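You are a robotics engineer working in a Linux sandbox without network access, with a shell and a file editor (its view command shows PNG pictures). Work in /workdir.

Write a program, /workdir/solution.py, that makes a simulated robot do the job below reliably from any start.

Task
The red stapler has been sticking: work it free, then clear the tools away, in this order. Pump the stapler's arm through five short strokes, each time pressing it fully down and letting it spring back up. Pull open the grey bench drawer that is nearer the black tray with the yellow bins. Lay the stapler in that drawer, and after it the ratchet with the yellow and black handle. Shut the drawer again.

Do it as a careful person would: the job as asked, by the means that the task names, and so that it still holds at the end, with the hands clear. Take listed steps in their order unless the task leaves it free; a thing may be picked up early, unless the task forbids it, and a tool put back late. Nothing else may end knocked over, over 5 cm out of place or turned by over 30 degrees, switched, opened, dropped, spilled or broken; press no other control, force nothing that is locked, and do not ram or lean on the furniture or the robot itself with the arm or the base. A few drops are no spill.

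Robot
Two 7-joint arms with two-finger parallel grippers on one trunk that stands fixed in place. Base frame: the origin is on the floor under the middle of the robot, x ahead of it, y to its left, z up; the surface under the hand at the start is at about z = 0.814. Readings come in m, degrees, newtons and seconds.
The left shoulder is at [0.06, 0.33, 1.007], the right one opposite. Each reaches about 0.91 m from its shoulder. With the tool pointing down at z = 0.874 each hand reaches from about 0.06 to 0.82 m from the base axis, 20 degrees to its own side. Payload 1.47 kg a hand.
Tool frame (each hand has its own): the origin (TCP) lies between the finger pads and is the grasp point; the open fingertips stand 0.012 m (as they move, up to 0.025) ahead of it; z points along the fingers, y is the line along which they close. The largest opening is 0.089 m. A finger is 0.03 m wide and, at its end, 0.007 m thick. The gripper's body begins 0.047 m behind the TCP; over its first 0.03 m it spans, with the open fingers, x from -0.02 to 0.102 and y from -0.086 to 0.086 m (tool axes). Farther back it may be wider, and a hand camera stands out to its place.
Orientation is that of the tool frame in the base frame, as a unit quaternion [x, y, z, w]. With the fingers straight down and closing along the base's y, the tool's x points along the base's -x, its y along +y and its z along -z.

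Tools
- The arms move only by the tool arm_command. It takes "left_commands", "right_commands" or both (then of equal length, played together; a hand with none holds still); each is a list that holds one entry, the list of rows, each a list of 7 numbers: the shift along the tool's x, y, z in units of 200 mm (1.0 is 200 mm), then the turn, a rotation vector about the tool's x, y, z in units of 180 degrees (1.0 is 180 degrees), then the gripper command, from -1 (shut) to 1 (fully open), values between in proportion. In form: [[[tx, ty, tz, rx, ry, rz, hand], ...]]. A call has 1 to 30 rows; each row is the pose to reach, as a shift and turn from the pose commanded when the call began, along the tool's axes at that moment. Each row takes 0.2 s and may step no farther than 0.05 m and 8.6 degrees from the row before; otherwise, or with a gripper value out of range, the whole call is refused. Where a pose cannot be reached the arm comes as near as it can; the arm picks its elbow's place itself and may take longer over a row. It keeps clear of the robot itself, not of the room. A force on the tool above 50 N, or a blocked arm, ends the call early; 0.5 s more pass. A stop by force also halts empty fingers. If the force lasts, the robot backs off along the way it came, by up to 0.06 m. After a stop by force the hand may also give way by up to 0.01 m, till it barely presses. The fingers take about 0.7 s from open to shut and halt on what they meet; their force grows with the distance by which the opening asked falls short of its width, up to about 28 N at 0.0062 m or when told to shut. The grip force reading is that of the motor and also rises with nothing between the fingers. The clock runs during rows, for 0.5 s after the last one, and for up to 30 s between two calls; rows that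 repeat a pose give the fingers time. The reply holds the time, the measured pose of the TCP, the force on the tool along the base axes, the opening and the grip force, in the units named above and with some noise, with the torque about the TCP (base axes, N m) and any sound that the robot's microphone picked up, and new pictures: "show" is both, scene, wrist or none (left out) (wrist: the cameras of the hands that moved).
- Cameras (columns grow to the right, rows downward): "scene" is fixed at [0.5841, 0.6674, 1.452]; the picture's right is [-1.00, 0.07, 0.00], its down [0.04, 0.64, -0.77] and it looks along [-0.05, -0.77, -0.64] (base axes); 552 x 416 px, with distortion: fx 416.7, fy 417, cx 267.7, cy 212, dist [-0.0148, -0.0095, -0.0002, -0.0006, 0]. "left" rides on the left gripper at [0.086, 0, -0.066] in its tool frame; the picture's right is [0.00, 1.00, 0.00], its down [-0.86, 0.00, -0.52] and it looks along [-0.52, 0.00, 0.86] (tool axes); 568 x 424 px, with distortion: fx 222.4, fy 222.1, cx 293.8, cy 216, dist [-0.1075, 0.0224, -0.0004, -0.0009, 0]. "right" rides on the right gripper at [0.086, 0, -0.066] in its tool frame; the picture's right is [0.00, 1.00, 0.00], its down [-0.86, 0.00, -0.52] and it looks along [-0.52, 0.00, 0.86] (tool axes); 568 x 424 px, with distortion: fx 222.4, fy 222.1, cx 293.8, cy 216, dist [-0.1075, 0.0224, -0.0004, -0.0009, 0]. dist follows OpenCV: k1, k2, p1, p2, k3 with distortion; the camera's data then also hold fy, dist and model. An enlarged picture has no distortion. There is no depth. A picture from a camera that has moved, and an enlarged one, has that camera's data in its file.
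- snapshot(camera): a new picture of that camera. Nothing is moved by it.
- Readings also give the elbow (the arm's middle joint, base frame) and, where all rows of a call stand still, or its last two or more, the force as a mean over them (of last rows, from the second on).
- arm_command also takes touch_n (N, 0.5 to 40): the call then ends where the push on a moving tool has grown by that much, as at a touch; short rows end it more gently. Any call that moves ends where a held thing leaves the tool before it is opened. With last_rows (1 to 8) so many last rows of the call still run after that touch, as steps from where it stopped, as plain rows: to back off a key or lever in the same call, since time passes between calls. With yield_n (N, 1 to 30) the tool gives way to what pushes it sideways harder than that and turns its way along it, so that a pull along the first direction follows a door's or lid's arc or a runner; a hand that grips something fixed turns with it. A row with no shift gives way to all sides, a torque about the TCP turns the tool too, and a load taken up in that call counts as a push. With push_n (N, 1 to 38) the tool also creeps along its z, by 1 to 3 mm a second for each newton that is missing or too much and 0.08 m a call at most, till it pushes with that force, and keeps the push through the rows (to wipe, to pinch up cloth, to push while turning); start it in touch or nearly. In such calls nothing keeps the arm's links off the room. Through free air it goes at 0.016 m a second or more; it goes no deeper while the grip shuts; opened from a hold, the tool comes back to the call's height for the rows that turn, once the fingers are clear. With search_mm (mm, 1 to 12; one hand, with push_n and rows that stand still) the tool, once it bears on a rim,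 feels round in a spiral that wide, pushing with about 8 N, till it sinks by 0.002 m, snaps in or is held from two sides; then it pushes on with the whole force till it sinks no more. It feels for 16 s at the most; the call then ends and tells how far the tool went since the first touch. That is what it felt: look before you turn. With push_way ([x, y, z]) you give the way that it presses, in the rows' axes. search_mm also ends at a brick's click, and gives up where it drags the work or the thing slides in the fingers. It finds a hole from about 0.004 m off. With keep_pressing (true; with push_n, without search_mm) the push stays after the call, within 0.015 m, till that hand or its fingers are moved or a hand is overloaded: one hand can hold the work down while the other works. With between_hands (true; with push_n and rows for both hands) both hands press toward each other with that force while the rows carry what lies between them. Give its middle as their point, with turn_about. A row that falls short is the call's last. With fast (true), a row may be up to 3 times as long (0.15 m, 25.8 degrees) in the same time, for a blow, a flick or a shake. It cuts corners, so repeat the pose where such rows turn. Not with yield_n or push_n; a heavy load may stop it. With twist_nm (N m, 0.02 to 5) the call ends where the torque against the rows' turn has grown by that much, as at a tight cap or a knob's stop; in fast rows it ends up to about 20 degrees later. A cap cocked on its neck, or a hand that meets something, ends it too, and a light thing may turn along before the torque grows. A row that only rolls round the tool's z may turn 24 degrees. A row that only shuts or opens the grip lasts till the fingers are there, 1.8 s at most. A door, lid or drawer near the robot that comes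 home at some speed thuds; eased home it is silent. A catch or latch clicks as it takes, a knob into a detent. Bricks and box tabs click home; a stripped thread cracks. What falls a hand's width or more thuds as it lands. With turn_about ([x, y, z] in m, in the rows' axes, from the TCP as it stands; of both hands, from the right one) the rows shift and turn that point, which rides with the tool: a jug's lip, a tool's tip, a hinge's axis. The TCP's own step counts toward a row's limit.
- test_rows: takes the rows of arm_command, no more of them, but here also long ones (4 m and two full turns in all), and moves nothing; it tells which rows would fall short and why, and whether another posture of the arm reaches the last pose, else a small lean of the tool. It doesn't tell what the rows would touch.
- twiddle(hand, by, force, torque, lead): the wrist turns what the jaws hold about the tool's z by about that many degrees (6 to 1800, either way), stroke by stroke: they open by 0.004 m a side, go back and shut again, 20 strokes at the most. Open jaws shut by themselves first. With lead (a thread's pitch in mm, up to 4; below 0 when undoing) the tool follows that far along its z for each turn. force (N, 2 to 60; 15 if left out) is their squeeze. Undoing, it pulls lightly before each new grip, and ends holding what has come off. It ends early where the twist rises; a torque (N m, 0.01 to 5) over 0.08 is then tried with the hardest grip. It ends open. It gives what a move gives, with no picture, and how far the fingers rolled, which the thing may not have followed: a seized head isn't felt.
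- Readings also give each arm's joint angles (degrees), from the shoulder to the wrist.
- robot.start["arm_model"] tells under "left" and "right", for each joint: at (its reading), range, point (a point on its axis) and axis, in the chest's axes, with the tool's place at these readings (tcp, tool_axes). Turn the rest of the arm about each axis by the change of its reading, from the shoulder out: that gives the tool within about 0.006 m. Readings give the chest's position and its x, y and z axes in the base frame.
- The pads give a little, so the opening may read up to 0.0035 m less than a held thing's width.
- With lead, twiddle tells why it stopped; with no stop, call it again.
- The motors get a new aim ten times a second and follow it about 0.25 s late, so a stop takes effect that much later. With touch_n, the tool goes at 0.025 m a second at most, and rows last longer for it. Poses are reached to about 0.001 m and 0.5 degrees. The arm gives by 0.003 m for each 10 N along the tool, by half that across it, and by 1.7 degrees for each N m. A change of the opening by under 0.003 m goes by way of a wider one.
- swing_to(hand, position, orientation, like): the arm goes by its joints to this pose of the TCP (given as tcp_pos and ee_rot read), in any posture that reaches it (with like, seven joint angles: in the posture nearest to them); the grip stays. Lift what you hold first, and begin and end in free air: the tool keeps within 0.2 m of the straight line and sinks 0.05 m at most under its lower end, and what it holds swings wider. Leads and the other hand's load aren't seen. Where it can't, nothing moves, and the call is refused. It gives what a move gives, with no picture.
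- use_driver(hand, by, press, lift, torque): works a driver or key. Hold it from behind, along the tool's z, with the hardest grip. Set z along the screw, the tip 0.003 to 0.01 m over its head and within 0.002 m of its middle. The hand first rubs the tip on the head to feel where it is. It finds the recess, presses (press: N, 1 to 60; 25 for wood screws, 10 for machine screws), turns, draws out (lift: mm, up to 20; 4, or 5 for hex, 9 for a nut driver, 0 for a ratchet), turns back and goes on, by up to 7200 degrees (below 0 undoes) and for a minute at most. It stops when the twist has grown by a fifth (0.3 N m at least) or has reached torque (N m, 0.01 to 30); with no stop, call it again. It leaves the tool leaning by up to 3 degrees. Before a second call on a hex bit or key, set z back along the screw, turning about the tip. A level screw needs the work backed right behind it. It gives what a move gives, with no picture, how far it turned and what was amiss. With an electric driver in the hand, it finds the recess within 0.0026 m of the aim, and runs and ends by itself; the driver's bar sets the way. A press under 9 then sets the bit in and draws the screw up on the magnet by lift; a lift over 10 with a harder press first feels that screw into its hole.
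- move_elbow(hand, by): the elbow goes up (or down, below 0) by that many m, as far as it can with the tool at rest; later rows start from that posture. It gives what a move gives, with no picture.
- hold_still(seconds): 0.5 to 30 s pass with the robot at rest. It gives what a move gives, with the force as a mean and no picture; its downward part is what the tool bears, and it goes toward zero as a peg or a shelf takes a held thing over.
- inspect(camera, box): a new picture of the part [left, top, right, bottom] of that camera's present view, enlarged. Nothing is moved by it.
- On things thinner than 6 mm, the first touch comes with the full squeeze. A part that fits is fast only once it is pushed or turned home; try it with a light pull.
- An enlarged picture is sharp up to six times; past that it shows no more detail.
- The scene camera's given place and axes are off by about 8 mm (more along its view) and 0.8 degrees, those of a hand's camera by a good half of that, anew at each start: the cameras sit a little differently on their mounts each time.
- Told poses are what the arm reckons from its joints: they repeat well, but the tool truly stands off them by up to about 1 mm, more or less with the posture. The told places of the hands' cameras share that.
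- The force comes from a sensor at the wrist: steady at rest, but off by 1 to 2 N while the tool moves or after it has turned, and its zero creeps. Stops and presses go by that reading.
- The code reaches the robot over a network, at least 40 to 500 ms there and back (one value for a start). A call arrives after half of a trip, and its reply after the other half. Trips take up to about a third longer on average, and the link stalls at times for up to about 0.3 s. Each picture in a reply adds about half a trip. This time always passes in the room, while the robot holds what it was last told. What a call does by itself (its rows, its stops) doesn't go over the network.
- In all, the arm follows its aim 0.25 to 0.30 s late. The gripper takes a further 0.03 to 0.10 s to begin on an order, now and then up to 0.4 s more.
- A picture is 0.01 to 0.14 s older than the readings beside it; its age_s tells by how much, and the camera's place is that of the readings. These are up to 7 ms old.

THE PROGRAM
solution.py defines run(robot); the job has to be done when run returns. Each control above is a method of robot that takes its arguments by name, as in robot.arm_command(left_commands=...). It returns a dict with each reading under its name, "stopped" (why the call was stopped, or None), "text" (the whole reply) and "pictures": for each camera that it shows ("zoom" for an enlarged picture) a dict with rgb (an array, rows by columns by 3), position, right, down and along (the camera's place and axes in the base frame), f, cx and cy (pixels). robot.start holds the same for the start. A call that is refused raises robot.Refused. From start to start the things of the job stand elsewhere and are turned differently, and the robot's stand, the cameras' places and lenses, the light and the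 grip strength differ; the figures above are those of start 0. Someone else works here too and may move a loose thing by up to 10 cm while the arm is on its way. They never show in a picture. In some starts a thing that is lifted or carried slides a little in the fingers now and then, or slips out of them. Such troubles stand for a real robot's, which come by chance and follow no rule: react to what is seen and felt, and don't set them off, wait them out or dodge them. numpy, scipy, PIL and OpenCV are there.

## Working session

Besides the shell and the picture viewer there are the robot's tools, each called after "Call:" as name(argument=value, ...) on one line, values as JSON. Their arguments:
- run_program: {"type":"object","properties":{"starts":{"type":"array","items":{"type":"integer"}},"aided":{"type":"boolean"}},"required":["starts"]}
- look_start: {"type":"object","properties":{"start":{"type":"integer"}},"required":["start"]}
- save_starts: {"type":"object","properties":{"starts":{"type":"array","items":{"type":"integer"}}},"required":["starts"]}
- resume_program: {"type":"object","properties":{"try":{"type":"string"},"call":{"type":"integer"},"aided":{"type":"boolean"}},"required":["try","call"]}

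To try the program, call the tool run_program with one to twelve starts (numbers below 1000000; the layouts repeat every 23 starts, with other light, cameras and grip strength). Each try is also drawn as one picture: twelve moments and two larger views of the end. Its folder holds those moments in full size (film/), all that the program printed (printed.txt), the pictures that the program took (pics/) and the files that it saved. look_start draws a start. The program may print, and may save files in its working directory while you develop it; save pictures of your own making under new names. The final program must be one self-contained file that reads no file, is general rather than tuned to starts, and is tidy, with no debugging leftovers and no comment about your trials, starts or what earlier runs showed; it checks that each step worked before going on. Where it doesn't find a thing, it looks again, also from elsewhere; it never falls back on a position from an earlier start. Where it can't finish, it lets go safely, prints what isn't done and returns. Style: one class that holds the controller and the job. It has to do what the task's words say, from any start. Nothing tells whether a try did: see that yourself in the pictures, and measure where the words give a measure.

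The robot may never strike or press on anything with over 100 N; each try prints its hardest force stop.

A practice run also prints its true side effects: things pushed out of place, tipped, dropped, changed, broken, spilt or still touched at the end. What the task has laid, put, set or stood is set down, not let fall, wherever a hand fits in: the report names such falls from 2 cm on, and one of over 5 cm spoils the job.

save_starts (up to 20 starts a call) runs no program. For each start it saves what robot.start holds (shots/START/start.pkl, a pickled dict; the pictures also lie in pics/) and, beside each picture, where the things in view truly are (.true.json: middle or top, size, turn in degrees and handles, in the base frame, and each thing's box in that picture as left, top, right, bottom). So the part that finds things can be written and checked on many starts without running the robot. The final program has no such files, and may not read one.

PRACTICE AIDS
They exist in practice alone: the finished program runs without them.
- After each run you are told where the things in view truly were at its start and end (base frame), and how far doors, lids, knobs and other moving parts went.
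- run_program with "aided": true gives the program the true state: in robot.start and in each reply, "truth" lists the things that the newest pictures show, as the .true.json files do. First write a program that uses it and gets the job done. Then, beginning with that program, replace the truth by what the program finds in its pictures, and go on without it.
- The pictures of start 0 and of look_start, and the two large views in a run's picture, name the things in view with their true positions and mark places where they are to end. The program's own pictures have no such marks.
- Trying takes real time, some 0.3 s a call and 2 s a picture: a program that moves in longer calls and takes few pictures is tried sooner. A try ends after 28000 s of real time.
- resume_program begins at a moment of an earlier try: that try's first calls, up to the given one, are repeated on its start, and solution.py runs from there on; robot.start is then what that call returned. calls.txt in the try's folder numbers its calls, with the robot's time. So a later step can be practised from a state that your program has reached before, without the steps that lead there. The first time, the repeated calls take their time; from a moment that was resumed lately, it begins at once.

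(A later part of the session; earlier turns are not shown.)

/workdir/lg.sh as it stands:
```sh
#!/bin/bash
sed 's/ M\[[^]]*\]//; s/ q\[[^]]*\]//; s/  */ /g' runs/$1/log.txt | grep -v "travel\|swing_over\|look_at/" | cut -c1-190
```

Call:
run_program(starts=[1,2,4,7,10,11,13,15,20,22], aided=true)

```text
start 1: the program ran to its end; ended at 181 s after 88 calls; force stops 0; side effects: ratchet on the floor; picture: runs/027_start1/film.png
truly, at the start (base frame, m): stapler arm middle [0.722, -0.348, 0.867], turned to -0.0 degrees (shut 0.0, open 9.0); right bench drawer middle [0.945, -0.053, 0.679], slid to 0.0 (shut 0.0, open 0.36); stapler middle [0.723, -0.348, 0.842], turned 172.0 degrees; ratchet middle [0.627, -0.21, 0.842], turned 38.0 degrees; parts bin middle [0.449, -0.638, 0.877], turned -134.0 degrees; parts bin middle [0.568, -0.521, 0.877], turned -135.0 degrees
truly, at the end (base frame, m): stapler arm middle [0.699, 0.048, 0.667], turned to -0.0 degrees (shut 0.0, open 9.0); right bench drawer middle [0.7, 0.193, 0.679], slid to 0.3473 (shut 0.0, open 0.36); stapler middle [0.687, 0.069, 0.668], turned -147.0 degrees; bench drawer2 top [0.765, 0.128, 0.649], turned -135.0 degrees; ratchet middle [0.493, -0.062, 0.016], turned -149.0 degrees; parts bin middle [0.449, -0.638, 0.877], turned -134.0 degrees; parts bin middle [0.568, -0.521, 0.877], turned -135.0 degrees
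truly, parts that move: stapler arm turns from 0 (shut) to 9 (open) degrees: -0 at the start, -0 to 6.2 on the way, -0 at the end; right bench drawer slides from 0 (shut) to 360 (open) mm: 0 at the start, 0 to 347.4 on the way, 347.3 at the end; tare key slides from 0 (shut) to 2 (open) mm: -0 at the start, -0 to -0 on the way, -0 at the end; scale power key slides from 0 (shut) to 2 (open) mm: -0 at the start, -0 to -0 on the way, -0 at the end; remote power key slides from 0 (shut) to 2 (open) mm: -0 at the start, -0 to -0 on the way, -0 at the end; down key slides from 0 (shut) to 2 (open) mm: -0 at the start, -0 to -0 on the way, -0 at the end; lift key slides from 0 (shut) to 2 (open) mm: -0 at the start, -0 to -0 on the way, -0 at the end

start 2: the program ran to its end; ended at 178 s after 71 calls; force stops 0; side effects: none; picture: runs/027_start2/film.png
truly, at the start (base frame, m): stapler arm middle [0.764, -0.137, 0.867], turned to -0.0 degrees (shut 0.0, open 9.0); right bench drawer middle [0.981, -0.018, 0.679], slid to 0.0 (shut 0.0, open 0.36); stapler middle [0.763, -0.136, 0.842], turned -15.0 degrees; ratchet middle [0.627, -0.28, 0.842], turned 147.0 degrees
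truly, at the end (base frame, m): stapler arm middle [0.721, 0.076, 0.69], turned to -0.0 degrees (shut 0.0, open 9.0); right bench drawer middle [0.736, 0.227, 0.679], slid to 0.3461 (shut 0.0, open 0.36); stapler middle [0.72, 0.076, 0.665], turned 15.0 degrees; bench drawer2 top [0.801, 0.162, 0.649], turned -135.0 degrees; ratchet middle [0.627, -0.28, 0.842], turned 147.0 degrees; parts bin middle [0.484, -0.603, 0.877], turned -134.0 degrees; parts bin middle [0.603, -0.486, 0.877], turned -135.0 degrees
truly, parts that move: stapler arm turns from 0 (shut) to 9 (open) degrees: -0 at the start, -0 to -0 on the way, -0 at the end; right bench drawer slides from 0 (shut) to 360 (open) mm: 0 at the start, 0 to 346.1 on the way, 346.1 at the end; tare key slides from 0 (shut) to 2 (open) mm: -0 at the start, -0 to -0 on the way, -0 at the end; scale power key slides from 0 (shut) to 2 (open) mm: -0 at the start, -0 to -0 on the way, -0 at the end; remote power key slides from 0 (shut) to 2 (open) mm: -0 at the start, -0 to -0 on the way, -0 at the end; down key slides from 0 (shut) to 2 (open) mm: -0 at the start, -0 to -0 on the way, -0 at the end; lift key slides from 0 (shut) to 2 (open) mm: -0 at the start, -0 to -0 on the way, -0 at the end; come key slides from 0 (shut) to 2 (open) mm: -0 at the start, -0 to -0 on the way, -0 at the end

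start 4: the program ran to its end; ended at 212 s after 89 calls; force stops 0; side effects: none; picture: runs/027_start4/film.png
truly, at the start (base frame, m): stapler arm middle [0.919, -0.38, 0.867], turned to -0.0 degrees (shut 0.0, open 9.0); right bench drawer middle [0.91, -0.018, 0.679], slid to 0.0 (shut 0.0, open 0.36); stapler middle [0.917, -0.38, 0.842], turned -5.0 degrees; ratchet middle [0.65, -0.242, 0.842], turned 70.0 degrees; parts bin middle [0.533, -0.486, 0.877], turned -135.0 degrees; parts bin middle [0.414, -0.603, 0.877], turned -134.0 degrees
truly, at the end (base frame, m): stapler arm middle [0.703, 0.121, 0.667], turned to -0.0 degrees (shut 0.0, open 9.0); right bench drawer middle [0.665, 0.227, 0.679], slid to 0.3464 (shut 0.0, open 0.36); stapler middle [0.709, 0.096, 0.668], turned 17.0 degrees; bench drawer2 top [0.73, 0.163, 0.649], turned -135.0 degrees; ratchet middle [0.65, -0.242, 0.842], turned 70.0 degrees; parts bin middle [0.414, -0.603, 0.877], turned -134.0 degrees; parts bin middle [0.533, -0.486, 0.877], turned -135.0 degrees
truly, parts that move: stapler arm turns from 0 (shut) to 9 (open) degrees: -0 at the start, -0 to 8.5 on the way, -0 at the end; right bench drawer slides from 0 (shut) to 360 (open) mm: 0 at the start, 0 to 346.4 on the way, 346.4 at the end; tare key slides from 0 (shut) to 2 (open) mm: -0 at the start, -0 to -0 on the way, -0 at the end; scale power key slides from 0 (shut) to 2 (open) mm: -0 at the start, -0 to -0 on the way, -0 at the end; remote power key slides from 0 (shut) to 2 (open) mm: -0 at the start, -0 to -0 on the way, -0 at the end; down key slides from 0 (shut) to 2 (open) mm: -0 at the start, -0 to -0 on the way, -0 at the end; lift key slides from 0 (shut) to 2 (open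) mm: -0 at the start, -0 to -0 on the way, -0 at the end; come key slides from 0 (shut) to 2 (open) mm: -0 at the start, -0 to -0 on the way, -0 at the end

start 7: the program ran to its end; ended at 149 s after 69 calls; force stops 0; side effects: none; picture: runs/027_start7/film.png
truly, at the start (base frame, m): stapler arm middle [0.749, -0.349, 0.867], turned to -0.0 degrees (shut 0.0, open 9.0); right bench drawer middle [0.839, -0.088, 0.679], slid to 0.0 (shut 0.0, open 0.36); stapler middle [0.75, -0.35, 0.842], turned 139.0 degrees; ratchet middle [0.656, -0.401, 0.842], turned 137.0 degrees; parts bin middle [0.343, -0.674, 0.877], turned -134.0 degrees; parts bin middle [0.462, -0.556, 0.877], turned -135.0 degrees
truly, at the end (base frame, m): stapler arm middle [0.586, -0.004, 0.69], turned to -0.0 degrees (shut 0.0, open 9.0); right bench drawer middle [0.595, 0.156, 0.679], slid to 0.346 (shut 0.0, open 0.36); stapler middle [0.588, -0.004, 0.665], turned -166.0 degrees; bench drawer2 top [0.659, 0.092, 0.649], turned -135.0 degrees; ratchet middle [0.656, -0.401, 0.842], turned 137.0 degrees; parts bin middle [0.462, -0.556, 0.877], turned -135.0 degrees; parts bin middle [0.343, -0.674, 0.877], turned -134.0 degrees
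truly, parts that move: stapler arm turns from 0 (shut) to 9 (open) degrees: -0 at the start, -0 to -0 on the way, -0 at the end; right bench drawer slides from 0 (shut) to 360 (open) mm: 0 at the start, 0 to 346 on the way, 346 at the end; tare key slides from 0 (shut) to 2 (open) mm: -0 at the start, -0 to -0 on the way, -0 at the end; scale power key slides from 0 (shut) to 2 (open) mm: -0 at the start, -0 to -0 on the way, -0 at the end; down key slides from 0 (shut) to 2 (open) mm: -0 at the start, -0 to -0 on the way, -0 at the end; come key slides from 0 (shut) to 2 (open) mm: -0 at the start, -0 to -0 on the way, -0 at the end; go key slides from 0 (shut) to 2 (open) mm: -0 at the start, -0 to -0 on the way, -0 at the end

start 10: the program ran to its end; ended at 154 s after 74 calls; force stops 0; side effects: none; picture: runs/027_start10/film.png
truly, at the start (base frame, m): stapler arm middle [0.836, -0.107, 0.867], turned to -0.0 degrees (shut 0.0, open 9.0); right bench drawer middle [0.706, 0.181, 0.679], slid to 0.0 (shut 0.0, open 0.36); stapler middle [0.835, -0.108, 0.842], turned 40.0 degrees; ratchet middle [0.695, -0.261, 0.842], turned -34.0 degrees; scale power key middle [0.622, 0.14, 0.869], slid to -0.0 (shut 0.0, open 0.002); tare key middle [0.622, 0.1, 0.869], slid to -0.0 (shut 0.0, open 0.002)
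truly, at the end (base frame, m): stapler arm middle [0.489, 0.197, 0.697], turned to -0.0 degrees (shut 0.0, open 9.0); right bench drawer middle [0.485, 0.181, 0.679], slid to 0.2211 (shut 0.0, open 0.36); stapler middle [0.486, 0.2, 0.672], turned -30.0 degrees; bench drawer2 top [0.577, 0.181, 0.649], turned -90.0 degrees; ratchet middle [0.695, -0.261, 0.842], turned -34.0 degrees; nut middle [0.63, 0.623, 0.844], turned 25.0 degrees; bolt middle [0.658, 0.457, 0.839], turned 66.0 degrees; nut middle [0.664, 0.604, 0.844], turned -90.0 degrees; nut middle [0.658, 0.632, 0.844], turned 2.0 degrees; nut middle [0.652, 0.665, 0.844], turned -21.0 degrees; steel parts dish middle [0.66, 0.635, 0.847], turned -90.0 degrees; bolt middle [0.684, 0.507, 0.839], turned -176.0 degrees
truly, parts that move: stapler arm turns from 0 (shut) to 9 (open) degrees: -0 at the start, -0 to 1 on the way, -0 at the end; right bench drawer slides from 0 (shut) to 360 (open) mm: 0 at the start, 0 to 221.1 on the way, 221.1 at the end; scale power key slides from 0 (shut) to 2 (open) mm: -0 at the start, -0 to -0 on the way, -0 at the end; tare key slides from 0 (shut) to 2 (open) mm: -0 at the start, -0 to -0 on the way, -0 at the end; remote power key slides from 0 (shut) to 2 (open) mm: -0 at the start, -0 to -0 on the way, -0 at the end; down key slides from 0 (shut) to 2 (open) mm: -0 at the start, -0 to -0 on the way, -0 at the end

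start 11: the program ran to its end; ended at 154 s after 69 calls; force stops 0; side effects: none; picture: runs/027_start11/film.png
truly, at the start (base frame, m): stapler arm middle [0.821, -0.157, 0.867], turned to -0.0 degrees (shut 0.0, open 9.0); right bench drawer middle [0.945, 0.018, 0.679], slid to 0.0 (shut 0.0, open 0.36); stapler middle [0.822, -0.158, 0.842], turned 154.0 degrees; ratchet middle [0.71, -0.293, 0.842], turned 162.0 degrees; parts bin middle [0.449, -0.568, 0.877], turned -134.0 degrees; parts bin middle [0.568, -0.45, 0.877], turned -135.0 degrees
truly, at the end (base frame, m): stapler arm middle [0.697, 0.124, 0.69], turned to -0.0 degrees (shut 0.0, open 9.0); right bench drawer middle [0.702, 0.261, 0.679], slid to 0.3445 (shut 0.0, open 0.36); stapler middle [0.698, 0.124, 0.665], turned -164.0 degrees; bench drawer2 top [0.767, 0.197, 0.649], turned -135.0 degrees; ratchet middle [0.71, -0.293, 0.842], turned 162.0 degrees; parts bin middle [0.449, -0.568, 0.877], turned -134.0 degrees; parts bin middle [0.568, -0.45, 0.877], turned -135.0 degrees
truly, parts that move: stapler arm turns from 0 (shut) to 9 (open) degrees: -0 at the start, -0 to 0.8 on the way, -0 at the end; right bench drawer slides from 0 (shut) to 360 (open) mm: 0 at the start, 0 to 344.5 on the way, 344.5 at the end; tare key slides from 0 (shut) to 2 (open) mm: -0 at the start, -0 to -0 on the way, -0 at the end; scale power key slides from 0 (shut) to 2 (open) mm: -0 at the start, -0 to -0 on the way, -0 at the end; remote power key slides from 0 (shut) to 2 (open) mm: -0 at the start, -0 to -0 on the way, -0 at the end; down key slides from 0 (shut) to 2 (open) mm: -0 at the start, -0 to -0 on the way, -0 at the end; lift key slides from 0 (shut)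 to 2 (open) mm: -0 at the start, -0 to -0 on the way, -0 at the end; come key slides from 0 (shut) to 2 (open) mm: -0 at the start, -0 to -0 on the way, -0 at the end

start 13: the program ran to its end; ended at 190 s after 96 calls; force stops 0; side effects: none; picture: runs/027_start13/film.png
truly, at the start (base frame, m): stapler arm middle [0.735, -0.428, 0.867], turned to -0.0 degrees (shut 0.0, open 9.0); right bench drawer middle [0.627, -0.23, 0.679], slid to 0.0 (shut 0.0, open 0.36); stapler middle [0.736, -0.428, 0.842], turned -158.0 degrees; ratchet middle [0.721, -0.71, 0.842], turned 86.0 degrees; scale power key middle [0.539, -0.2, 0.869], slid to -0.0 (shut 0.0, open 0.002); tare key middle [0.511, -0.228, 0.869], slid to -0.0 (shut 0.0, open 0.002); parts bin middle [0.25, -0.698, 0.877], turned -135.0 degrees
truly, at the end (base frame, m): stapler arm middle [0.338, -0.084, 0.667], turned to -0.0 degrees (shut 0.0, open 9.0); right bench drawer middle [0.466, -0.069, 0.679], slid to 0.2279 (shut 0.0, open 0.36); stapler middle [0.36, -0.097, 0.668], turned -123.0 degrees; ratchet middle [0.721, -0.71, 0.842], turned 86.0 degrees; parts bin middle [0.25, -0.698, 0.877], turned -135.0 degrees; tare key middle [0.511, -0.228, 0.869], slid to -0.0 (shut 0.0, open 0.002); parts bin middle [0.131, -0.815, 0.877], turned -134.0 degrees
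truly, parts that move: stapler arm turns from 0 (shut) to 9 (open) degrees: -0 at the start, -0 to 8 on the way, -0 at the end; right bench drawer slides from 0 (shut) to 360 (open) mm: 0 at the start, 0 to 227.9 on the way, 227.9 at the end; scale power key slides from 0 (shut) to 2 (open) mm: -0 at the start, -0 to -0 on the way, -0 at the end; tare key slides from 0 (shut) to 2 (open) mm: -0 at the start, -0 to -0 on the way, -0 at the end; down key slides from 0 (shut) to 2 (open) mm: -0 at the start, -0 to -0 on the way, -0 at the end; come key slides from 0 (shut) to 2 (open) mm: -0 at the start, -0 to -0 on the way, -0 at the end; remote power key slides from 0 (shut) to 2 (open) mm: -0 at the start, -0 to -0 on the way, -0 at the end; lift key slides from 0 (shut) to 2 (open) mm: -0 at the start, -0 to -0 on the way, -0 at the end

start 15: the program ran to its end; ended at 209 s after 81 calls; force stops 0; side effects: none; picture: runs/027_start15/film.png
truly, at the start (base frame, m): stapler arm middle [0.556, -0.288, 0.867], turned to -0.0 degrees (shut 0.0, open 9.0); right bench drawer middle [0.875, -0.053, 0.679], slid to 0.0 (shut 0.0, open 0.36); stapler middle [0.555, -0.289, 0.842], turned 52.0 degrees; ratchet middle [0.698, -0.388, 0.842], turned 70.0 degrees; parts bin middle [0.497, -0.521, 0.877], turned -135.0 degrees; parts bin middle [0.378, -0.638, 0.877], turned -134.0 degrees; tare key middle [0.758, -0.051, 0.869], slid to -0.0 (shut 0.0, open 0.002)
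truly, at the end (base frame, m): stapler arm middle [0.632, 0.05, 0.69], turned to -0.0 degrees (shut 0.0, open 9.0); right bench drawer middle [0.629, 0.193, 0.679], slid to 0.3472 (shut 0.0, open 0.36); stapler middle [0.631, 0.048, 0.665], turned 75.0 degrees; bench drawer2 top [0.694, 0.128, 0.649], turned -135.0 degrees; ratchet middle [0.698, -0.388, 0.842], turned 70.0 degrees; parts bin middle [0.378, -0.638, 0.877], turned -134.0 degrees; parts bin middle [0.497, -0.521, 0.877], turned -135.0 degrees
truly, parts that move: stapler arm turns from 0 (shut) to 9 (open) degrees: -0 at the start, -0 to 2 on the way, -0 at the end; right bench drawer slides from 0 (shut) to 360 (open) mm: 0 at the start, 0 to 347.2 on the way, 347.2 at the end; tare key slides from 0 (shut) to 2 (open) mm: -0 at the start, -0 to -0 on the way, -0 at the end; remote power key slides from 0 (shut) to 2 (open) mm: -0 at the start, -0 to -0 on the way, -0 at the end; scale power key slides from 0 (shut) to 2 (open) mm: -0 at the start, -0 to -0 on the way, -0 at the end; down key slides from 0 (shut) to 2 (open) mm: -0 at the start, -0 to -0 on the way, -0 at the end; lift key slides from 0 (shut) to 2 (open) mm: -0 at the start, -0 to -0 on the way, -0 at the end; come key slides from 0 (shut) to 2 (open) mm: -0 at the start, -0 to -0 on the way, -0 at the end

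start 20: the program ran to its end; ended at 183 s after 84 calls; force stops 0; side effects: none; picture: runs/027_start20/film.png
truly, at the start (base frame, m): stapler arm middle [0.882, -0.09, 0.867], turned to -0.0 degrees (shut 0.0, open 9.0); right bench drawer middle [0.706, 0.081, 0.679], slid to 0.0 (shut 0.0, open 0.36); stapler middle [0.883, -0.09, 0.842], turned 171.0 degrees; ratchet middle [0.805, -0.188, 0.842], turned -10.0 degrees; scale power key middle [0.622, 0.04, 0.869], slid to -0.0 (shut 0.0, open 0.002); tare key middle [0.622, 0.0, 0.869], slid to -0.0 (shut 0.0, open 0.002); parts scale middle [0.725, 0.115, 0.863], turned -90.0 degrees
truly, at the end (base frame, m): stapler arm middle [0.427, -0.04, 0.69], turned to -0.0 degrees (shut 0.0, open 9.0); right bench drawer middle [0.486, 0.081, 0.679], slid to 0.2204 (shut 0.0, open 0.36); stapler middle [0.426, -0.038, 0.665], turned -75.0 degrees; bench drawer2 top [0.577, 0.081, 0.649], turned -90.0 degrees; ratchet middle [0.805, -0.188, 0.842], turned -10.0 degrees; nut middle [0.63, 0.523, 0.844], turned 25.0 degrees; print key middle [0.655, 0.655, 0.901], slid to -0.0 (shut 0.0, open 0.002); nut middle [0.652, 0.565, 0.844], turned -21.0 degrees; nut middle [0.658, 0.532, 0.844], turned 2.0 degrees; steel parts dish middle [0.66, 0.535, 0.847], turned -90.0 degrees; printer power key middle [0.655, 0.735, 0.901], slid to -0.0 (shut 0.0, open 0.002); nut middle [0.69, 0.546, 0.844], turned -44.0 degrees
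truly, parts that move: stapler arm turns from 0 (shut) to 9 (open) degrees: -0 at the start, -0 to 0.9 on the way, -0 at the end; right bench drawer slides from 0 (shut) to 360 (open) mm: 0 at the start, 0 to 220.4 on the way, 220.4 at the end; scale power key slides from 0 (shut) to 2 (open) mm: -0 at the start, -0 to -0 on the way, -0 at the end; tare key slides from 0 (shut) to 2 (open) mm: -0 at the start, -0 to -0 on the way, -0 at the end; print key slides from 0 (shut) to 2 (open) mm: -0 at the start, -0 to -0 on the way, -0 at the end; printer power key slides from 0 (shut) to 2 (open) mm: -0 at the start, -0 to -0 on the way, -0 at the end; come key slides from 0 (shut) to 2 (open) mm: -0 at the start, -0 to -0 on the way, -0 at the end; go key slides from 0 (shut) to 2 (open) mm: -0 at the start, -0 to -0 on the way, -0 at the end

start 22: the program ran to its end; ended at 165 s after 81 calls; force stops 0; side effects: none; picture: runs/027_start22/film.png
truly, at the start (base frame, m): stapler arm middle [0.593, -0.507, 0.867], turned to -0.0 degrees (shut 0.0, open 9.0); right bench drawer middle [0.698, -0.23, 0.679], slid to 0.0 (shut 0.0, open 0.36); stapler middle [0.593, -0.508, 0.842], turned 101.0 degrees; ratchet middle [0.695, -0.733, 0.842], turned 8.0 degrees; tare key middle [0.582, -0.228, 0.869], slid to -0.0 (shut 0.0, open 0.002); parts bin middle [0.321, -0.698, 0.877], turned -135.0 degrees; scale power key middle [0.61, -0.2, 0.869], slid to -0.0 (shut 0.0, open 0.002)
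truly, at the end (base frame, m): stapler arm middle [0.601, 0.038, 0.69], turned to -0.0 degrees (shut 0.0, open 9.0); right bench drawer middle [0.467, 0.001, 0.679], slid to 0.3265 (shut 0.0, open 0.36); stapler middle [0.602, 0.038, 0.665], turned -180.0 degrees; bench drawer2 top [0.532, -0.064, 0.649], turned -135.0 degrees; ratchet middle [0.695, -0.733, 0.842], turned 8.0 degrees; parts bin middle [0.321, -0.698, 0.877], turned -135.0 degrees; parts bin middle [0.202, -0.815, 0.877], turned -134.0 degrees
truly, parts that move: stapler arm turns from 0 (shut) to 9 (open) degrees: -0 at the start, -0 to -0 on the way, -0 at the end; right bench drawer slides from 0 (shut) to 360 (open) mm: 0 at the start, 0 to 326.5 on the way, 326.5 at the end; tare key slides from 0 (shut) to 2 (open) mm: -0 at the start, -0 to -0 on the way, -0 at the end; scale power key slides from 0 (shut) to 2 (open) mm: -0 at the start, -0 to -0 on the way, -0 at the end; remote power key slides from 0 (shut) to 2 (open) mm: -0 at the start, -0 to -0 on the way, -0 at the end; down key slides from 0 (shut) to 2 (open) mm: -0 at the start, -0 to -0 on the way, -0 at the end; lift key slides from 0 (shut) to 2 (open) mm: -0 at the start, -0 to -0 on the way, -0 at the end; come key slides from 0 (shut) to 2 (open) mm: -0 at the start, -0 to -0 on the way, -0 at the end
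```

```bash
cd /workdir && ./rep.sh 027 | cut -c1-700; ./lg.sh 027_start1 | sed -n '/holds_well/,$p' | grep -v "in hand" | head -30
```

```text
027_start1 h 0.896; !! DROPPED stapler -40 at [-0.32 -0.19] -57.0 -> [-0.335 -0.223 0.825] -53.0 tilt 91; !! stapler did not get to the drawer; ERR v11 look_at st  [-13.2 -7.4 1. ] -0.1 lie; ERR v12 look_at st  [-12.7 -7.2 1. ] -0.3 lie; h 0.896; ERR v13 line_up st  [-13.7 -8.7 1. ] -0.4 lie; ERR v14 holds_well st  [-7.6 -5.6 1. ] 5.8 lie; SLIP 63 t132.2 r set_down/shift n26 [-0.105 0.052 0.707] w0.048; !! stapler was not felt to bear on the drawer's floor; ERR v15 look_at st  [ -4.3 -13.3 1. ] -0.4 lie; h 0.694; ERR v16 line_up st  [ -4.5 -14.2 1. ] -0.5 lie; ERR v17 holds_well st  [-2.9 -7.1 1. ] 6.1 lie; ERR v18 look_at st  [ -4.6 -12.5 1. ] 0.4 lie; END stapler [-0.096 0.069 0.648] tilt 
027_start10 h 0.871; ERR v10 holds_well st  [-0.4 -2.3 0. ] 0.8 lie; !! DROPPED stapler 40 at [-0.29 -0.33] 131.0 -> [-0.303 -0.334 0.826] 132.0 tilt 0; !! stapler did not get to the drawer; h 0.871; ERR v14 holds_well st  [ 0.3 -1.2 0. ] -0.2 lie; END stapler [0.019 0.02 0.648] tilt 6 ratchet [-0.442 -0.189 0.826] tilt 0
027_start11 h 0.871; !! DROPPED stapler 40 at [-0.21 -0.19] -71.0 -> [-0.205 -0.202 0.826] -78.0 tilt 0; !! stapler did not get to the drawer; h 0.871; END stapler [-0.099 0.051 0.649] tilt 0 ratchet [-0.385 -0.253 0.826] tilt 0
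027_start13 miss v4 look_at ra; h 0.871; miss v11 holds_well st; !! DROPPED stapler 40 at [-0.18 -0.31] -68.0 -> [-0.159 -0.299 0.825] -92.0 tilt 91; !! stapler did not get to the drawer; ERR v12 look_at st  [17.5 0.2 1. ] 2.2 lie; miss v13 look_at st; ERR v14 look_at st  [13.7 1.6 1. ] 0.0 lie; plan FETCH (array([ 0.060, -0.000, 0.025 ]), array([-0.16, 0.07, -0.98]), array([-0.083, 0.034, 0. ])); ERR v15 line_up st  [13.8 -0. 1. ] 0.3 lie; miss v16 look_at st; ERR v17 look_at st  [12.8 -5.6 1. ] -0.3 lie; h 0.871; ERR v18 line_up st  [13.5 -5.1 1. ] 0.1 lie; ERR v19 holds_well st  [ 9.4 -2.3 1. ] -5.9 lie; ERR v20 look_at st  [-3. 15.6 1. ] 0.2 lie; END stapler [-0.096 0.081 0.648] tilt 91 
027_start15 h 0.871; !! DROPPED stapler 40 at [-0.28 -0.1 ] -165.0 -> [-0.286 -0.107 0.826] -165.0 tilt 0; !! stapler did not get to the drawer; h 0.871; !! stapler was not felt to bear on the drawer's floor; h 0.694; END stapler [-0.102 0.043 0.649] tilt 0 ratchet [-0.363 -0.313 0.826] tilt 0
027_start2 miss v8 look_at st; h 0.871; !! DROPPED stapler -40 at [-0.22 -0.12] 117.0 -> [-0.216 -0.11 0.826] 122.0 tilt 0; !! stapler did not get to the drawer; h 0.871; END stapler [-0.119 0.049 0.649] tilt 0 ratchet [-0.436 -0.137 0.826] tilt 0
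027_start20 plan FETCH (array([-0.045, -0.005, 0.036]), array([ 0.34, 0.32, -0.88]), array([0. , 0.13, 0. ])); h 0.871; ERR v12 holds_well st  [2.5 6.9 0. ] 179.9; !! DROPPED stapler -40 at [-0.18 -0.19] -71.0 -> [-0.187 -0.189 0.826] -66.0 tilt 0; !! stapler did not get to the drawer; h 0.871; END stapler [-0.12 0.08 0.649] tilt 0 ratchet [-0.27 -0.299 0.826] tilt 0
027_start22 h 0.871; !! DROPPED stapler -40 at [-0.26 -0.3 ] -121.0 -> [-0.268 -0.306 0.826] -114.0 tilt 0; !! stapler did not get to the drawer; h 0.871; END stapler [0.12 0.058 0.649] tilt 0 ratchet [-0.359 -0.553 0.826] tilt 0
027_start4 ERR v3 look_at st  [-10.7 -9.1 0. ] -11.8; h 0.871; ERR v10 holds_well st  [ 1.3 -1. 0. ] -1.1 lie; !! DROPPED stapler -40 at [-0.2 -0.16] 97.0 -> [-0.158 -0.156 0.825] 102.0 tilt 91; !! stapler did not get to the drawer; miss v11 look_at st; ERR v12 look_at st  [10.9 1.6 1. ] -0.0 lie; miss v13 look_at st; ERR v14 look_at st  [12.9 3.3 1. ] -0.2 lie; plan FETCH (array([0.060, 0.000, 0.025 ]), array([-0.16, -0.07, -0.98]), array([-0.046, 0.019, 0. ])); ERR v15 line_up st  [12.7 3.8 1. ] -0.2 lie; SLIP 63 t142.3 r fetch/shift n11 [-0.203 -0.074 0.851] w0.049; miss v16 look_at st; ERR v17 look_at st  [11.6 7.5 1. ] 0.1 lie; h 0.931; ERR v18 line_up st  [11.5 8.3 1. ] -0.4 lie; miss 
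027_start7 h 0.871; !! DROPPED stapler 40 at [-0.19 -0.1 ] -73.0 -> [-0.185 -0.108 0.826] -80.0 tilt 0; !! stapler did not get to the drawer; h 0.871; END stapler [-0.118 0.037 0.649] tilt 0 ratchet [-0.351 -0.292 0.826] tilt 0
 see 10 holds_well stapler [-0.3665 -0.2527 0.826 ] -53 roll 0.0 dip 0.00 trust 0.60 err [-0.9 -0.6 0. ] 0.3
42 t85.6 r lay_in/carry n8 [-0.3172 -0.193 0.9234] F[0.1, 0.0, -1.7] w0.038 
43 t87.4 r lay_in/carry n6 [-0.3166 -0.1926 0.9235] F[-0.1, -0.1, -1.7] w0.038 
44 t88.7 r carry/set_fingers n2 [-0.3164 -0.1926 0.9232] F[0.0, -0.2, 0.7] w0.0705 
45 t89.9 r carry/shift n2 [-0.3181 -0.1924 0.9639] F[0.0, -0.1, 0.6] w0.0705 
46 t91.5 r carry/set_fingers n2 [-0.3174 -0.192 0.9632] F[0.0, -0.2, 0.6] w0.0 
!! DROPPED stapler -40 at [-0.32 -0.19] -57.0 -> [-0.335 -0.223 0.825] -53.0 tilt 91
!! TROUBLE the stapler did not get to the drawer
 see 11 look_at stapler [-0.3483 -0.2305 0.826 ] -53 roll 1.6 dip 0.00 trust 0.12 err [-13.2 -7.4 1. ] -0.1
 see 12 look_at stapler [-0.3478 -0.2304 0.826 ] -53 roll 1.6 dip 0.00 trust 0.23 err [-12.7 -7.2 1. ] -0.3
 plan x-0.007 [ 0.17 -0. -0.98] [-0.1 0.05] 345.0 h 0.896 6.2s
52 t106.2 r take_hold/set_fingers n2 [-0.4584 -0.2567 0.9603] F[-0.8, -0.1, 0.1] w0.0856 
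 see 13 line_up stapler [-0.3489 -0.2319 0.826 ] -53 roll 1.6 dip 0.00 trust 0.33 err [-13.7 -8.7 1. ] -0.4
55 t112.6 r take_hold/take_hold n15 [-0.3534 -0.2268 0.851 ] F[-0.2, -0.2, -0.1] w0.0856 
56 t114.6 r shut_on/set_fingers n2 [-0.3524 -0.2258 0.8524] F[0.1, 2.7, 2.3] w0.0516 
 see 14 holds_well stapler [-0.347 -0.2316 0.826 ] -48 roll 1.6 dip 0.00 trust 0.42 err [-7.6 -5.6 1. ] 5.8
58 t121.6 r carry/carry n30 [-0.1154 0.048 0.9196] F[-0.2, 0.2, -2.1] w0.0513 heard: thud 
59 t122.4 r carry/carry n1 [-0.106 0.0524 0.9219] F[0.0, 0.0, -2.5] w0.0513 
60 t126.3 r carry/carry n16 [-0.1069 0.0514 0.7445] F[-0.1, 0.3, -1.5] w0.0513 
61 t127.7 r carry/carry n10 [-0.1052 0.0524 0.7418] F[0.1, -0.4, -2.4] w0.0505 STOP stopped in row 4 (right hand): touch
62 t129.1 r set_down/shift n27 [-0.1061 0.0521 0.7391] F[0.1, -0.2, -2.1] w0.0505 STOP stopped in row 4 (right hand): touch
63 t132.2 r set_down/shift n26 [-0.1057 0.0527 0.7073] F[-0.7, 0.2, -0.2] w0.0484 STOP stopped in row 13 (right hand): the held thing left the tool; the commanded pose is now the measured on
64 t133.5 r set_down/set_fingers n2 [-0.1059 0.0526 0.7081] F[-0.2, 0.2, 0.1] w0.06 
65 t134.7 r lay_in/shift n3 [-0.106 0.0527 0.7382] F[0.2, 0.1, -0.1] w0.06 
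66 t137.4 r carry/carry n10 [-0.106 0.0516 0.9218] F[-0.5, 0.1, -0.2] w0.06 
!! TROUBLE the stapler was not felt to bear on the drawer's floor
 see 15 look_at stapler [-0.0943 0.0458 0.649 ] -12 roll 1.6 dip 0.00 trust 0.44 err [ -4.3 -13.3 1. ] -0.4
 plan x-0.007 [ 0.17 -0. -0.98] [-0.1 0.057] 345.0 h 0.694 2.0s
70 t144.7 r take_hold/set_fingers n2 [-0.1737 -0.0117 0.9273] F[-0.7, 0.3, 0.1] w0.0861 
 see 16 line_up stapler [-0.0945 0.045 0.649 ] -12 roll 1.6 dip 0.00 trust 0.47 err [ -4.5 -14.2 1. ] -0.5
```

View /workdir/runs/027_start1/film.png

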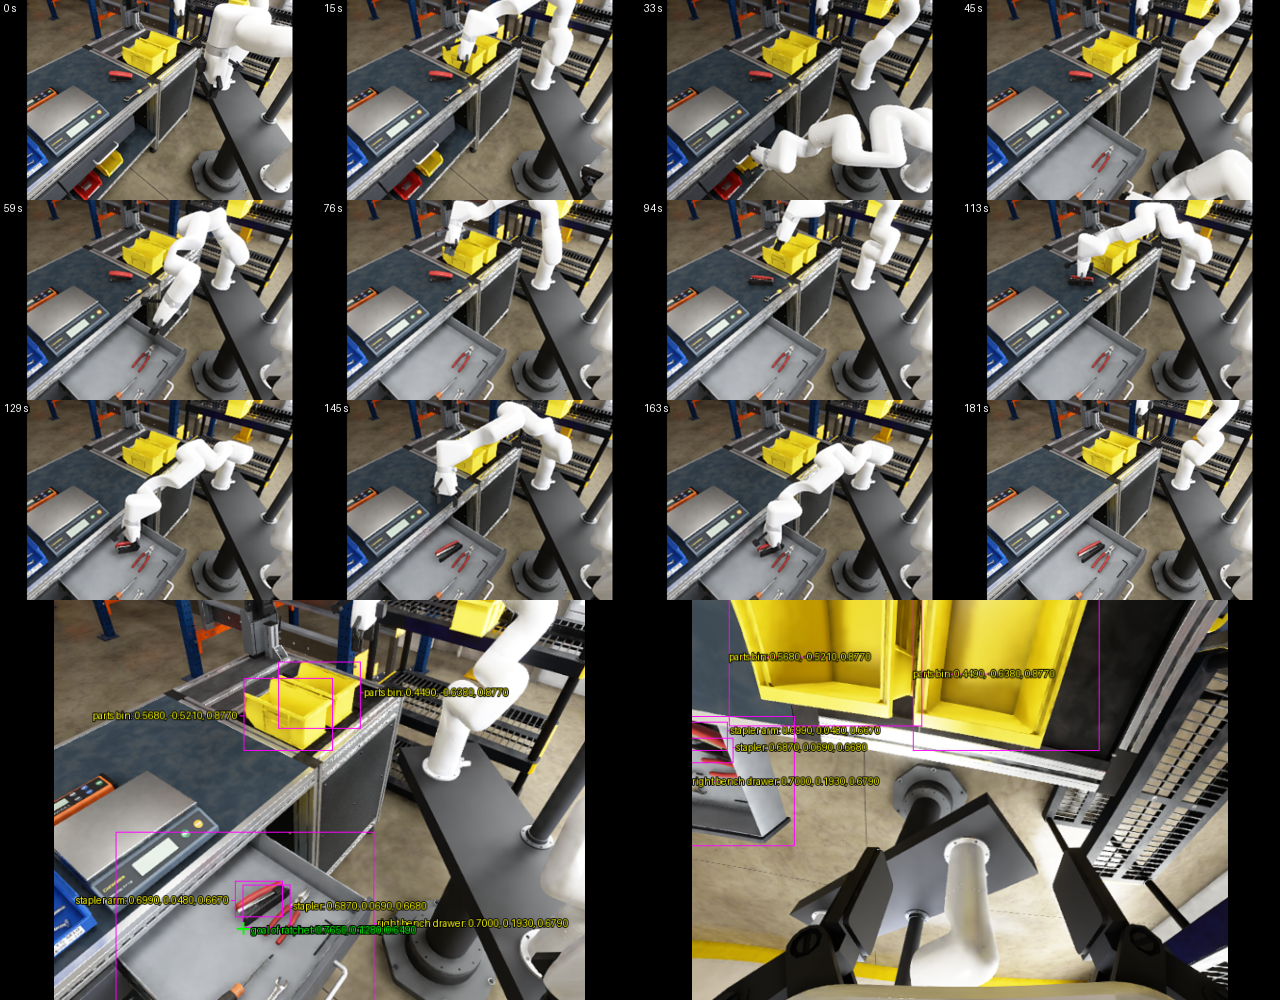

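```bash
cd /workdir && for s in 1 4 13; do echo == $s; ./lg.sh 027_start$s | sed -n '/DROPPED/,$p' | grep -A1 "plan x\|shut_on\|carry \|set_down/shift" | grep -v "^--\|set_fingers n2.*w0.08" | cut -c1-110 | paste -sd' ' | sed 's/ \([0-9]* t[0-9]\)/\n\1/g; s/ F\[[^]]*\]//g' | cut -c1-200; done; echo == 15; ./lg.sh 027_start15 | sed -n '/DROPPED/,/not felt/p' | tail -22 | cut -c1-150
```

```text
== 1
 plan x-0.007 [ 0.17 -0. -0.98] [-0.1 0.05] 345.0 h 0.896 6.2s
56 t114.6 r shut_on/set_fingers n2 [-0.3524 -0.2258 0.8524] w0.0516   see 14 holds_well stapler [-0.347 -0.2316 0.826 ] -48 roll 1.6 dip 0.00 trust 0.42 err [-7.6 -5.6 1. ] 5.8
58 t121.6 r carry/carry n30 [-0.1154 0.048 0.9196] w0.0513 heard: thud   in hand [14. -9. 37.] tilt 85 z [0.819, 0.952] arm 4.9 gf 4.5
59 t122.4 r carry/carry n1 [-0.106 0.0524 0.9219] w0.0513   in hand [15. -9. 37.] tilt 86 z [0.821, 0.955] arm 4.9 gf 5.2
60 t126.3 r carry/carry n16 [-0.1069 0.0514 0.7445] w0.0513   in hand [14. -8. 37.] tilt 86 z [0.644, 0.778] arm 4.8 gf 4.9
61 t127.7 r carry/carry n10 [-0.1052 0.0524 0.7418] w0.0505 STOP stopped in row 4 (right ha  in hand [14. -8. 36.] tilt 87 z [0.645, 0.773] arm 5.4 gf 4.3
62 t129.1 r set_down/shift n27 [-0.1061 0.0521 0.7391] w0.0505 STOP stopped in row 4 (right  in hand [13. -9. 36.] tilt 88 z [0.644, 0.769] arm 5.3 gf 4.8
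63 t132.2 r set_down/shift n26 [-0.1057 0.0527 0.7073] w0.0484 STOP stopped in row 13 (righ  in hand [ 7. -10. 41.] tilt 91 z [0.648, 0.687] arm -0.0 gf 0.4
66 t137.4 r carry/carry n10 [-0.106 0.0516 0.9218] w0.06   in hand [-31. -11. 252.] tilt 91 z [0.648, 0.687] arm -0.0 gf 0.1  plan x-0.007 [ 0.17 -0. -0.98] [-0.1 0.057] 345.0 h 0.694 2.0s
74 t154.0 r shut_on/set_fingers n2 [-0.1004 0.0471 0.6764] w0.0516   see 17 holds_well stapler [-0.0943 0.0478 0.649 ] -9 roll 1.6 dip 0.00 trust 0.54 err [-2.9 -7.1 1. ] 6.1
76 t156.8 r carry/carry n4 [-0.1068 0.0577 0.7184] w0.0513   in hand [ 4. -10. 16.] tilt 89 z [0.649, 0.758] arm 5.4 gf 4.7
77 t158.2 r carry/carry n4 [-0.1062 0.0596 0.7445] w0.0513   in hand [ 5. -10. 17.] tilt 89 z [0.675, 0.784] arm 5.4 gf 4.5
78 t161.4 r carry/carry n10 [-0.1061 0.0586 0.7087] w0.0505   in hand [ 4. -10. 16.] tilt 89 z [0.644, 0.745] arm 6.0 gf 5.2
79 t162.8 r set_down/shift n16 [-0.1057 0.0585 0.7056] w0.0505 STOP stopped in row 4 (righ  in hand [ 5. -10. 15.] tilt 89 z [0.647, 0.737] arm 6.0 gf 6.1
80 t166.1 r set_down/shift n15 [-0.1057 0.059 0.6764] w0.0505 STOP stopped in row 13 (right   in hand [ 5. -9. 9.] tilt 92 z [0.648, 0.687] arm 6.2 gf 5.2
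83 t170.0 r carry/carry n3 [-0.1074 0.0584 0.7193] w0.0623   in hand [ -1. -13. 52.] tilt 91 z [0.648, 0.687] arm -0.0 gf 0.1
== 4
62 t139.1 r shut_on/set_fingers n2 [-0.158 -0.0931 0.8548] w0.0504 
63 t142.3 r fetch/shift n11 [-0.203 -0.0742 0.8517] w0.0493 heard: thud STOP stopped in row  plan x0.012 [-0.5 -0.09 -0.86] [-0.06 0.036] 150.0 h 0.931 5.1s
71 t162.6 r take_hold/set_fingers n2 [-0.2477 -0.1058 1.0146] w0.072 
75 t173.3 r shut_on/set_fingers n2 [-0.17 -0.1287 0.8587] w0.0509   see 19 holds_well stapler None true (array([-0.1696, -0.1464, 0.825 ]), np.float64(1.9751062851435646), 92)
77 t179.5 r carry/carry n24 [-0.0792 0.0462 0.9591] w0.0509   in hand [ -2. -10. 31.] tilt 83 z [0.873, 0.992] arm 5.9 gf 4.8
78 t184.1 r carry/carry n19 [-0.0787 0.0452 0.7512] w0.0509   in hand [-2. -9. 31.] tilt 83 z [0.666, 0.784] arm 5.8 gf 5.5
79 t187.1 r carry/carry n11 [-0.0715 0.0409 0.7144] w0.0499   in hand [-5. -9. 29.] tilt 85 z [0.644, 0.737] arm 6.5 gf 5.2
80 t190.1 r set_down/shift n16 [-0.0719 0.0412 0.6873] w0.0499 STOP stopped in row 11 (right  in hand [ -7. -10. 24.] tilt 87 z [0.649, 0.689] arm 6.5 gf 5.3
81 t191.8 r set_down/shift n7 [-0.0711 0.0413 0.6842] w0.0504 STOP stopped in row 5 (right h  in hand [-8. -9. 22.] tilt 91 z [0.649, 0.687] arm 6.9 gf 6.0
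84 t197.8 r carry/carry n12 [-0.0781 0.0445 0.962 ] w0.0621   in hand [122. -43. 265.] tilt 91 z [0.648, 0.687] arm -0.0 gf 0.0
== 13
63 t122.7 r shut_on/set_fingers n2 [-0.1484 -0.361 0.8544] w0.0516 
64 t127.2 r fetch/shift n19 [-0.2307 -0.3246 0.8514] w0.0504   plan x-0.006 [ 0. 0.1 -0.99] [-0.1 0.092] 15.0 h 0.871 2.4s
76 t150.1 r shut_on/set_fingers n2 [-0.1917 -0.2514 0.8541] w0.0532   see 19 holds_well stapler [-0.1934 -0.257 0.826 ] -123 roll -1.6 dip 0.00 trust 0.42 err [ 9.4 -2.3 1. ] -5.9
78 t157.1 r carry/carry n30 [-0.1249 0.0755 0.8954] w0.052   in hand [7. 9. 9.] tilt 91 z [0.866, 0.906] arm 5.6 gf 6.6
79 t158.6 r carry/carry n4 [-0.1052 0.0897 0.8976] w0.052   in hand [8. 9. 9.] tilt 90 z [0.869, 0.908] arm 5.6 gf 6.0
80 t162.1 r carry/carry n14 [-0.1057 0.0896 0.7459] w0.052   in hand [7. 9. 8.] tilt 90 z [0.717, 0.756] arm 5.6 gf 6.5
81 t164.8 r carry/carry n10 [-0.1063 0.0903 0.7105] w0.052   in hand [7. 9. 9.] tilt 90 z [0.682, 0.721] arm 5.6 gf 6.5
82 t168.2 r set_down/shift n16 [-0.1067 0.0899 0.6772] w0.052 STOP stopped in row 14 (right  in hand [ 7. 10. 8.] tilt 91 z [0.648, 0.689] arm 6.0 gf 5.5
85 t173.3 r carry/carry n9 [-0.1057 0.0899 0.8982] w0.0636   in hand [ 8. 34. 228.] tilt 91 z [0.648, 0.687] arm -0.0 gf 0.0
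== 15
 plan x-0.006 [ 0. 0. -1.] [-0.1 0.043] 210.0 h 0.871 6.7s
48 t125.0 r take_hold/set_fingers n2 [-0.3496 0.0143 0.9363] F[0.8, -1.1, 0.5] w0.0663 
 in hand [ 15. 3. 166.] tilt 0 z [0.826, 0.858] arm -0.0 gf 0.1
 see 13 line_up stapler [-0.2858 -0.1066 0.826 ] -165 roll 0.0 dip 0.00 trust 0.60 err [-0.2 0.5 0. ] 0.4
51 t132.7 r take_hold/take_hold n14 [-0.2801 -0.1051 0.8521] F[0.5, 0.1, 0.2] w0.0663 
 in hand [-6. 0. 10.] tilt 0 z [0.826, 0.858] arm -0.0 gf 0.2
52 t134.4 r shut_on/set_fingers n2 [-0.2797 -0.1051 0.8521] F[-0.1, -1.0, 0.1] w0.0381 
 see 14 holds_well stapler [-0.2857 -0.1056 0.826 ] -165 roll 0.0 dip 0.00 trust 0.60 err [-0.8 0.8 0. ] -0.2
54 t140.6 r carry/carry n19 [-0.0957 0.0453 0.8981] F[-0.1, -0.1, -0.2] w0.0348 
 in hand [-31. 1. 56.] tilt 3 z [0.822, 0.862] arm -0.0 gf 19.5
55 t144.3 r carry/carry n14 [-0.0951 0.0455 0.7452] F[0.4, 0.3, 0.1] w0.0348 
 in hand [-32. 0. 56.] tilt 3 z [0.669, 0.71] arm -0.0 gf 19.4
56 t147.0 r carry/carry n10 [-0.0931 0.0447 0.725 ] F[0.4, -1.6, 3.2] w0.0312 STOP stopped in row 9 (right hand): touch
 in hand [-30. -1. 58.] tilt 6 z [0.649, 0.685] arm 0.6 gf 19.8
57 t148.5 r set_down/shift n21 [-0.0928 0.0453 0.7266] F[0.1, -0.4, 3.7] w0.0 STOP stopped in row 3 (right hand): touch
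 in hand [-29. -1. 62.] tilt 0 z [0.649, 0.681] arm 2.0 gf 16.1
58 t151.7 r set_down/set_fingers n2 [-0.092 0.0462 0.7281] F[-0.5, 0.1, 1.8] w0.012 
 in hand [-30. -0. 63.] tilt 0 z [0.649, 0.681] arm -0.0 gf 1.2
59 t153.2 r lay_in/shift n3 [-0.0943 0.0467 0.7535] F[-0.2, 0.0, 0.0] w0.012 
60 t155.9 r carry/carry n9 [-0.0951 0.046 0.8955] F[0.1, 0.1, -0.1] w0.012 
 in hand [-27. 1. 231.] tilt 0 z [0.649, 0.681] arm -0.0 gf 0.0
!! TROUBLE the stapler was not felt to bear on the drawer's floor
```

```bash
cd /workdir && ls runs/027_start1/film | head -20; grep -n "^5[5-9] \|^7[3-7] " -A1 runs/027_start1/log.txt | cut -c1-170; echo; grep -n "^7[4-9] " -A1 runs/027_start13/log.txt | cut -c1-170;  echo; grep -n "^7[4-8] " -A1 runs/027_start4/log.txt | cut -c1-170
```

```text
00_0s.png
01_15s.png
02_33s.png
03_45s.png
04_59s.png
05_76s.png
06_94s.png
07_113s.png
08_129s.png
09_145s.png
10_163s.png
11_181s.png
72:55 t112.6 r take_hold/take_hold n15 [-0.3534 -0.2268  0.851 ] F[-0.2, -0.2, -0.1] M[0.01, -0.03, 0.0] w0.0856 q[31, 43, -40, 88, 32, 50, -9] 
73-      in hand [  7. -17.   7.] tilt 91 z [0.825, 0.864] arm -0.0 gf 0.0
74:56 t114.6 r shut_on/set_fingers n2 [-0.3524 -0.2258  0.8524] F[0.1, 2.7, 2.3] M[0.13, -0.01, -0.02] w0.0516 q[32, 42, -40, 89, 32, 50, -9] 
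75-   see 14 holds_well stapler [-0.347  -0.2316  0.826 ] -48 roll 1.6 dip 0.00 trust 0.42 err [-7.6 -5.6  1. ] 5.8
76:58 t121.6 r carry/carry n30 [-0.1154  0.048   0.9196] F[-0.2, 0.2, -2.1] M[-0.05, -0.01, -0.02] w0.0513 q[45, 54, -30, 51, 24, 70, -1] heard: thud 
77-      in hand [14. -9. 37.] tilt 85 z [0.819, 0.952] arm 4.9 gf 4.5
78:59 t122.4 r carry/carry n1 [-0.106   0.0524  0.9219] F[0.0, 0.0, -2.5] M[-0.04, 0.01, -0.02] w0.0513 q[42, 57, -27, 45, 24, 72, -7] 
79-      in hand [15. -9. 37.] tilt 86 z [0.821, 0.955] arm 4.9 gf 5.2
--
102:73 t151.6 r take_hold/take_hold n14 [-0.101   0.0466  0.675 ] F[0.1, 0.1, 0.1] M[-0.03, 0.03, 0.01] w0.0861 q[40, 78, -21, 46, 27, 50, -12] 
103-      in hand [  7. -15.   8.] tilt 91 z [0.648, 0.687] arm -0.0 gf 0.1
104:74 t154.0 r shut_on/set_fingers n2 [-0.1004  0.0471  0.6764] F[0.4, 2.6, 2.2] M[0.08, 0.05, -0.07] w0.0516 q[40, 77, -21, 47, 27, 49, -12] 
105-   see 17 holds_well stapler [-0.0943  0.0478  0.649 ] -9 roll 1.6 dip 0.00 trust 0.54 err [-2.9 -7.1  1. ] 6.1
106:76 t156.8 r carry/carry n4 [-0.1068  0.0577  0.7184] F[0.3, 0.2, -2.2] M[-0.04, 0.04, 0.01] w0.0513 q[43, 69, -22, 56, 26, 49, -10] 
107-      in hand [  4. -10.  16.] tilt 89 z [0.649, 0.758] arm 5.4 gf 4.7
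108:77 t158.2 r carry/carry n4 [-0.1062  0.0596  0.7445] F[0.3, -0.1, -2.9] M[0.01, 0.03, 0.01] w0.0513 q[44, 66, -23, 57, 26, 51, -9] 
109-      in hand [  5. -10.  17.] tilt 89 z [0.675, 0.784] arm 5.4 gf 4.5

98:75 t148.6 r take_hold/take_hold n15 [-0.1914 -0.251   0.853 ] F[0.0, 0.0, -0.1] M[-0.01, 0.0, 0.0] w0.086 q[-116, -26, 104, 128, 40, 46, 35] 
99-      in hand [ 8. 14.  7.] tilt 91 z [0.825, 0.864] arm -0.0 gf 0.0
100:76 t150.1 r shut_on/set_fingers n2 [-0.1917 -0.2514  0.8541] F[-0.4, -1.7, 2.6] M[0.01, 0.1, 0.05] w0.0532 q[-116, -26, 104, 128, 40, 47, 35] 
101-   see 19 holds_well stapler [-0.1934 -0.257   0.826 ] -123 roll -1.6 dip 0.00 trust 0.42 err [ 9.4 -2.3  1. ] -5.9
102:78 t157.1 r carry/carry n30 [-0.1249  0.0755  0.8954] F[0.3, 0.4, -2.0] M[-0.05, 0.07, 0.03] w0.052 q[-26, -31, 56, 145, 37, 60, -29] 
103-      in hand [7. 9. 9.] tilt 91 z [0.866, 0.906] arm 5.6 gf 6.6
104:79 t158.6 r carry/carry n4 [-0.1052  0.0897  0.8976] F[-0.1, 0.1, -1.4] M[0.0, -0.06, 0.02] w0.052 q[-26, -23, 59, 140, 30, 60, -46] 
105-      in hand [8. 9. 9.] tilt 90 z [0.869, 0.908] arm 5.6 gf 6.0

97:74 t171.9 r take_hold/take_hold n15 [-0.1709 -0.1292  0.8569] F[-0.2, 0.0, -0.1] M[-0.01, -0.02, 0.01] w0.072 q[1, 44, 28, 86, -56, 37, -102] 
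98-      in hand [ -7. -14.  16.] tilt 91 z [0.825, 0.864] arm -0.0 gf 0.0
99:75 t173.3 r shut_on/set_fingers n2 [-0.17   -0.1287  0.8587] F[1.5, 0.7, 2.7] M[0.0, 0.03, -0.03] w0.0509 q[1, 44, 27, 85, -56, 37, -102] 
100-   see 19 holds_well stapler None true (array([-0.1696, -0.1464,  0.825 ]), np.float64(1.9751062851435646), 92)
101:77 t179.5 r carry/carry n24 [-0.0792  0.0462  0.9591] F[0.0, 0.1, -2.2] M[-0.03, 0.06, 0.0] w0.0509 q[9, 46, 42, 73, -48, 46, -133] 
102-      in hand [ -2. -10.  31.] tilt 83 z [0.873, 0.992] arm 5.9 gf 4.8
103:78 t184.1 r carry/carry n19 [-0.0787  0.0452  0.7512] F[-0.1, 0.2, -2.0] M[-0.05, 0.06, -0.02] w0.0509 q[14, 63, 29, 74, -63, 26, -119] 
104-      in hand [-2. -9. 31.] tilt 83 z [0.666, 0.784] arm 5.8 gf 5.5
```

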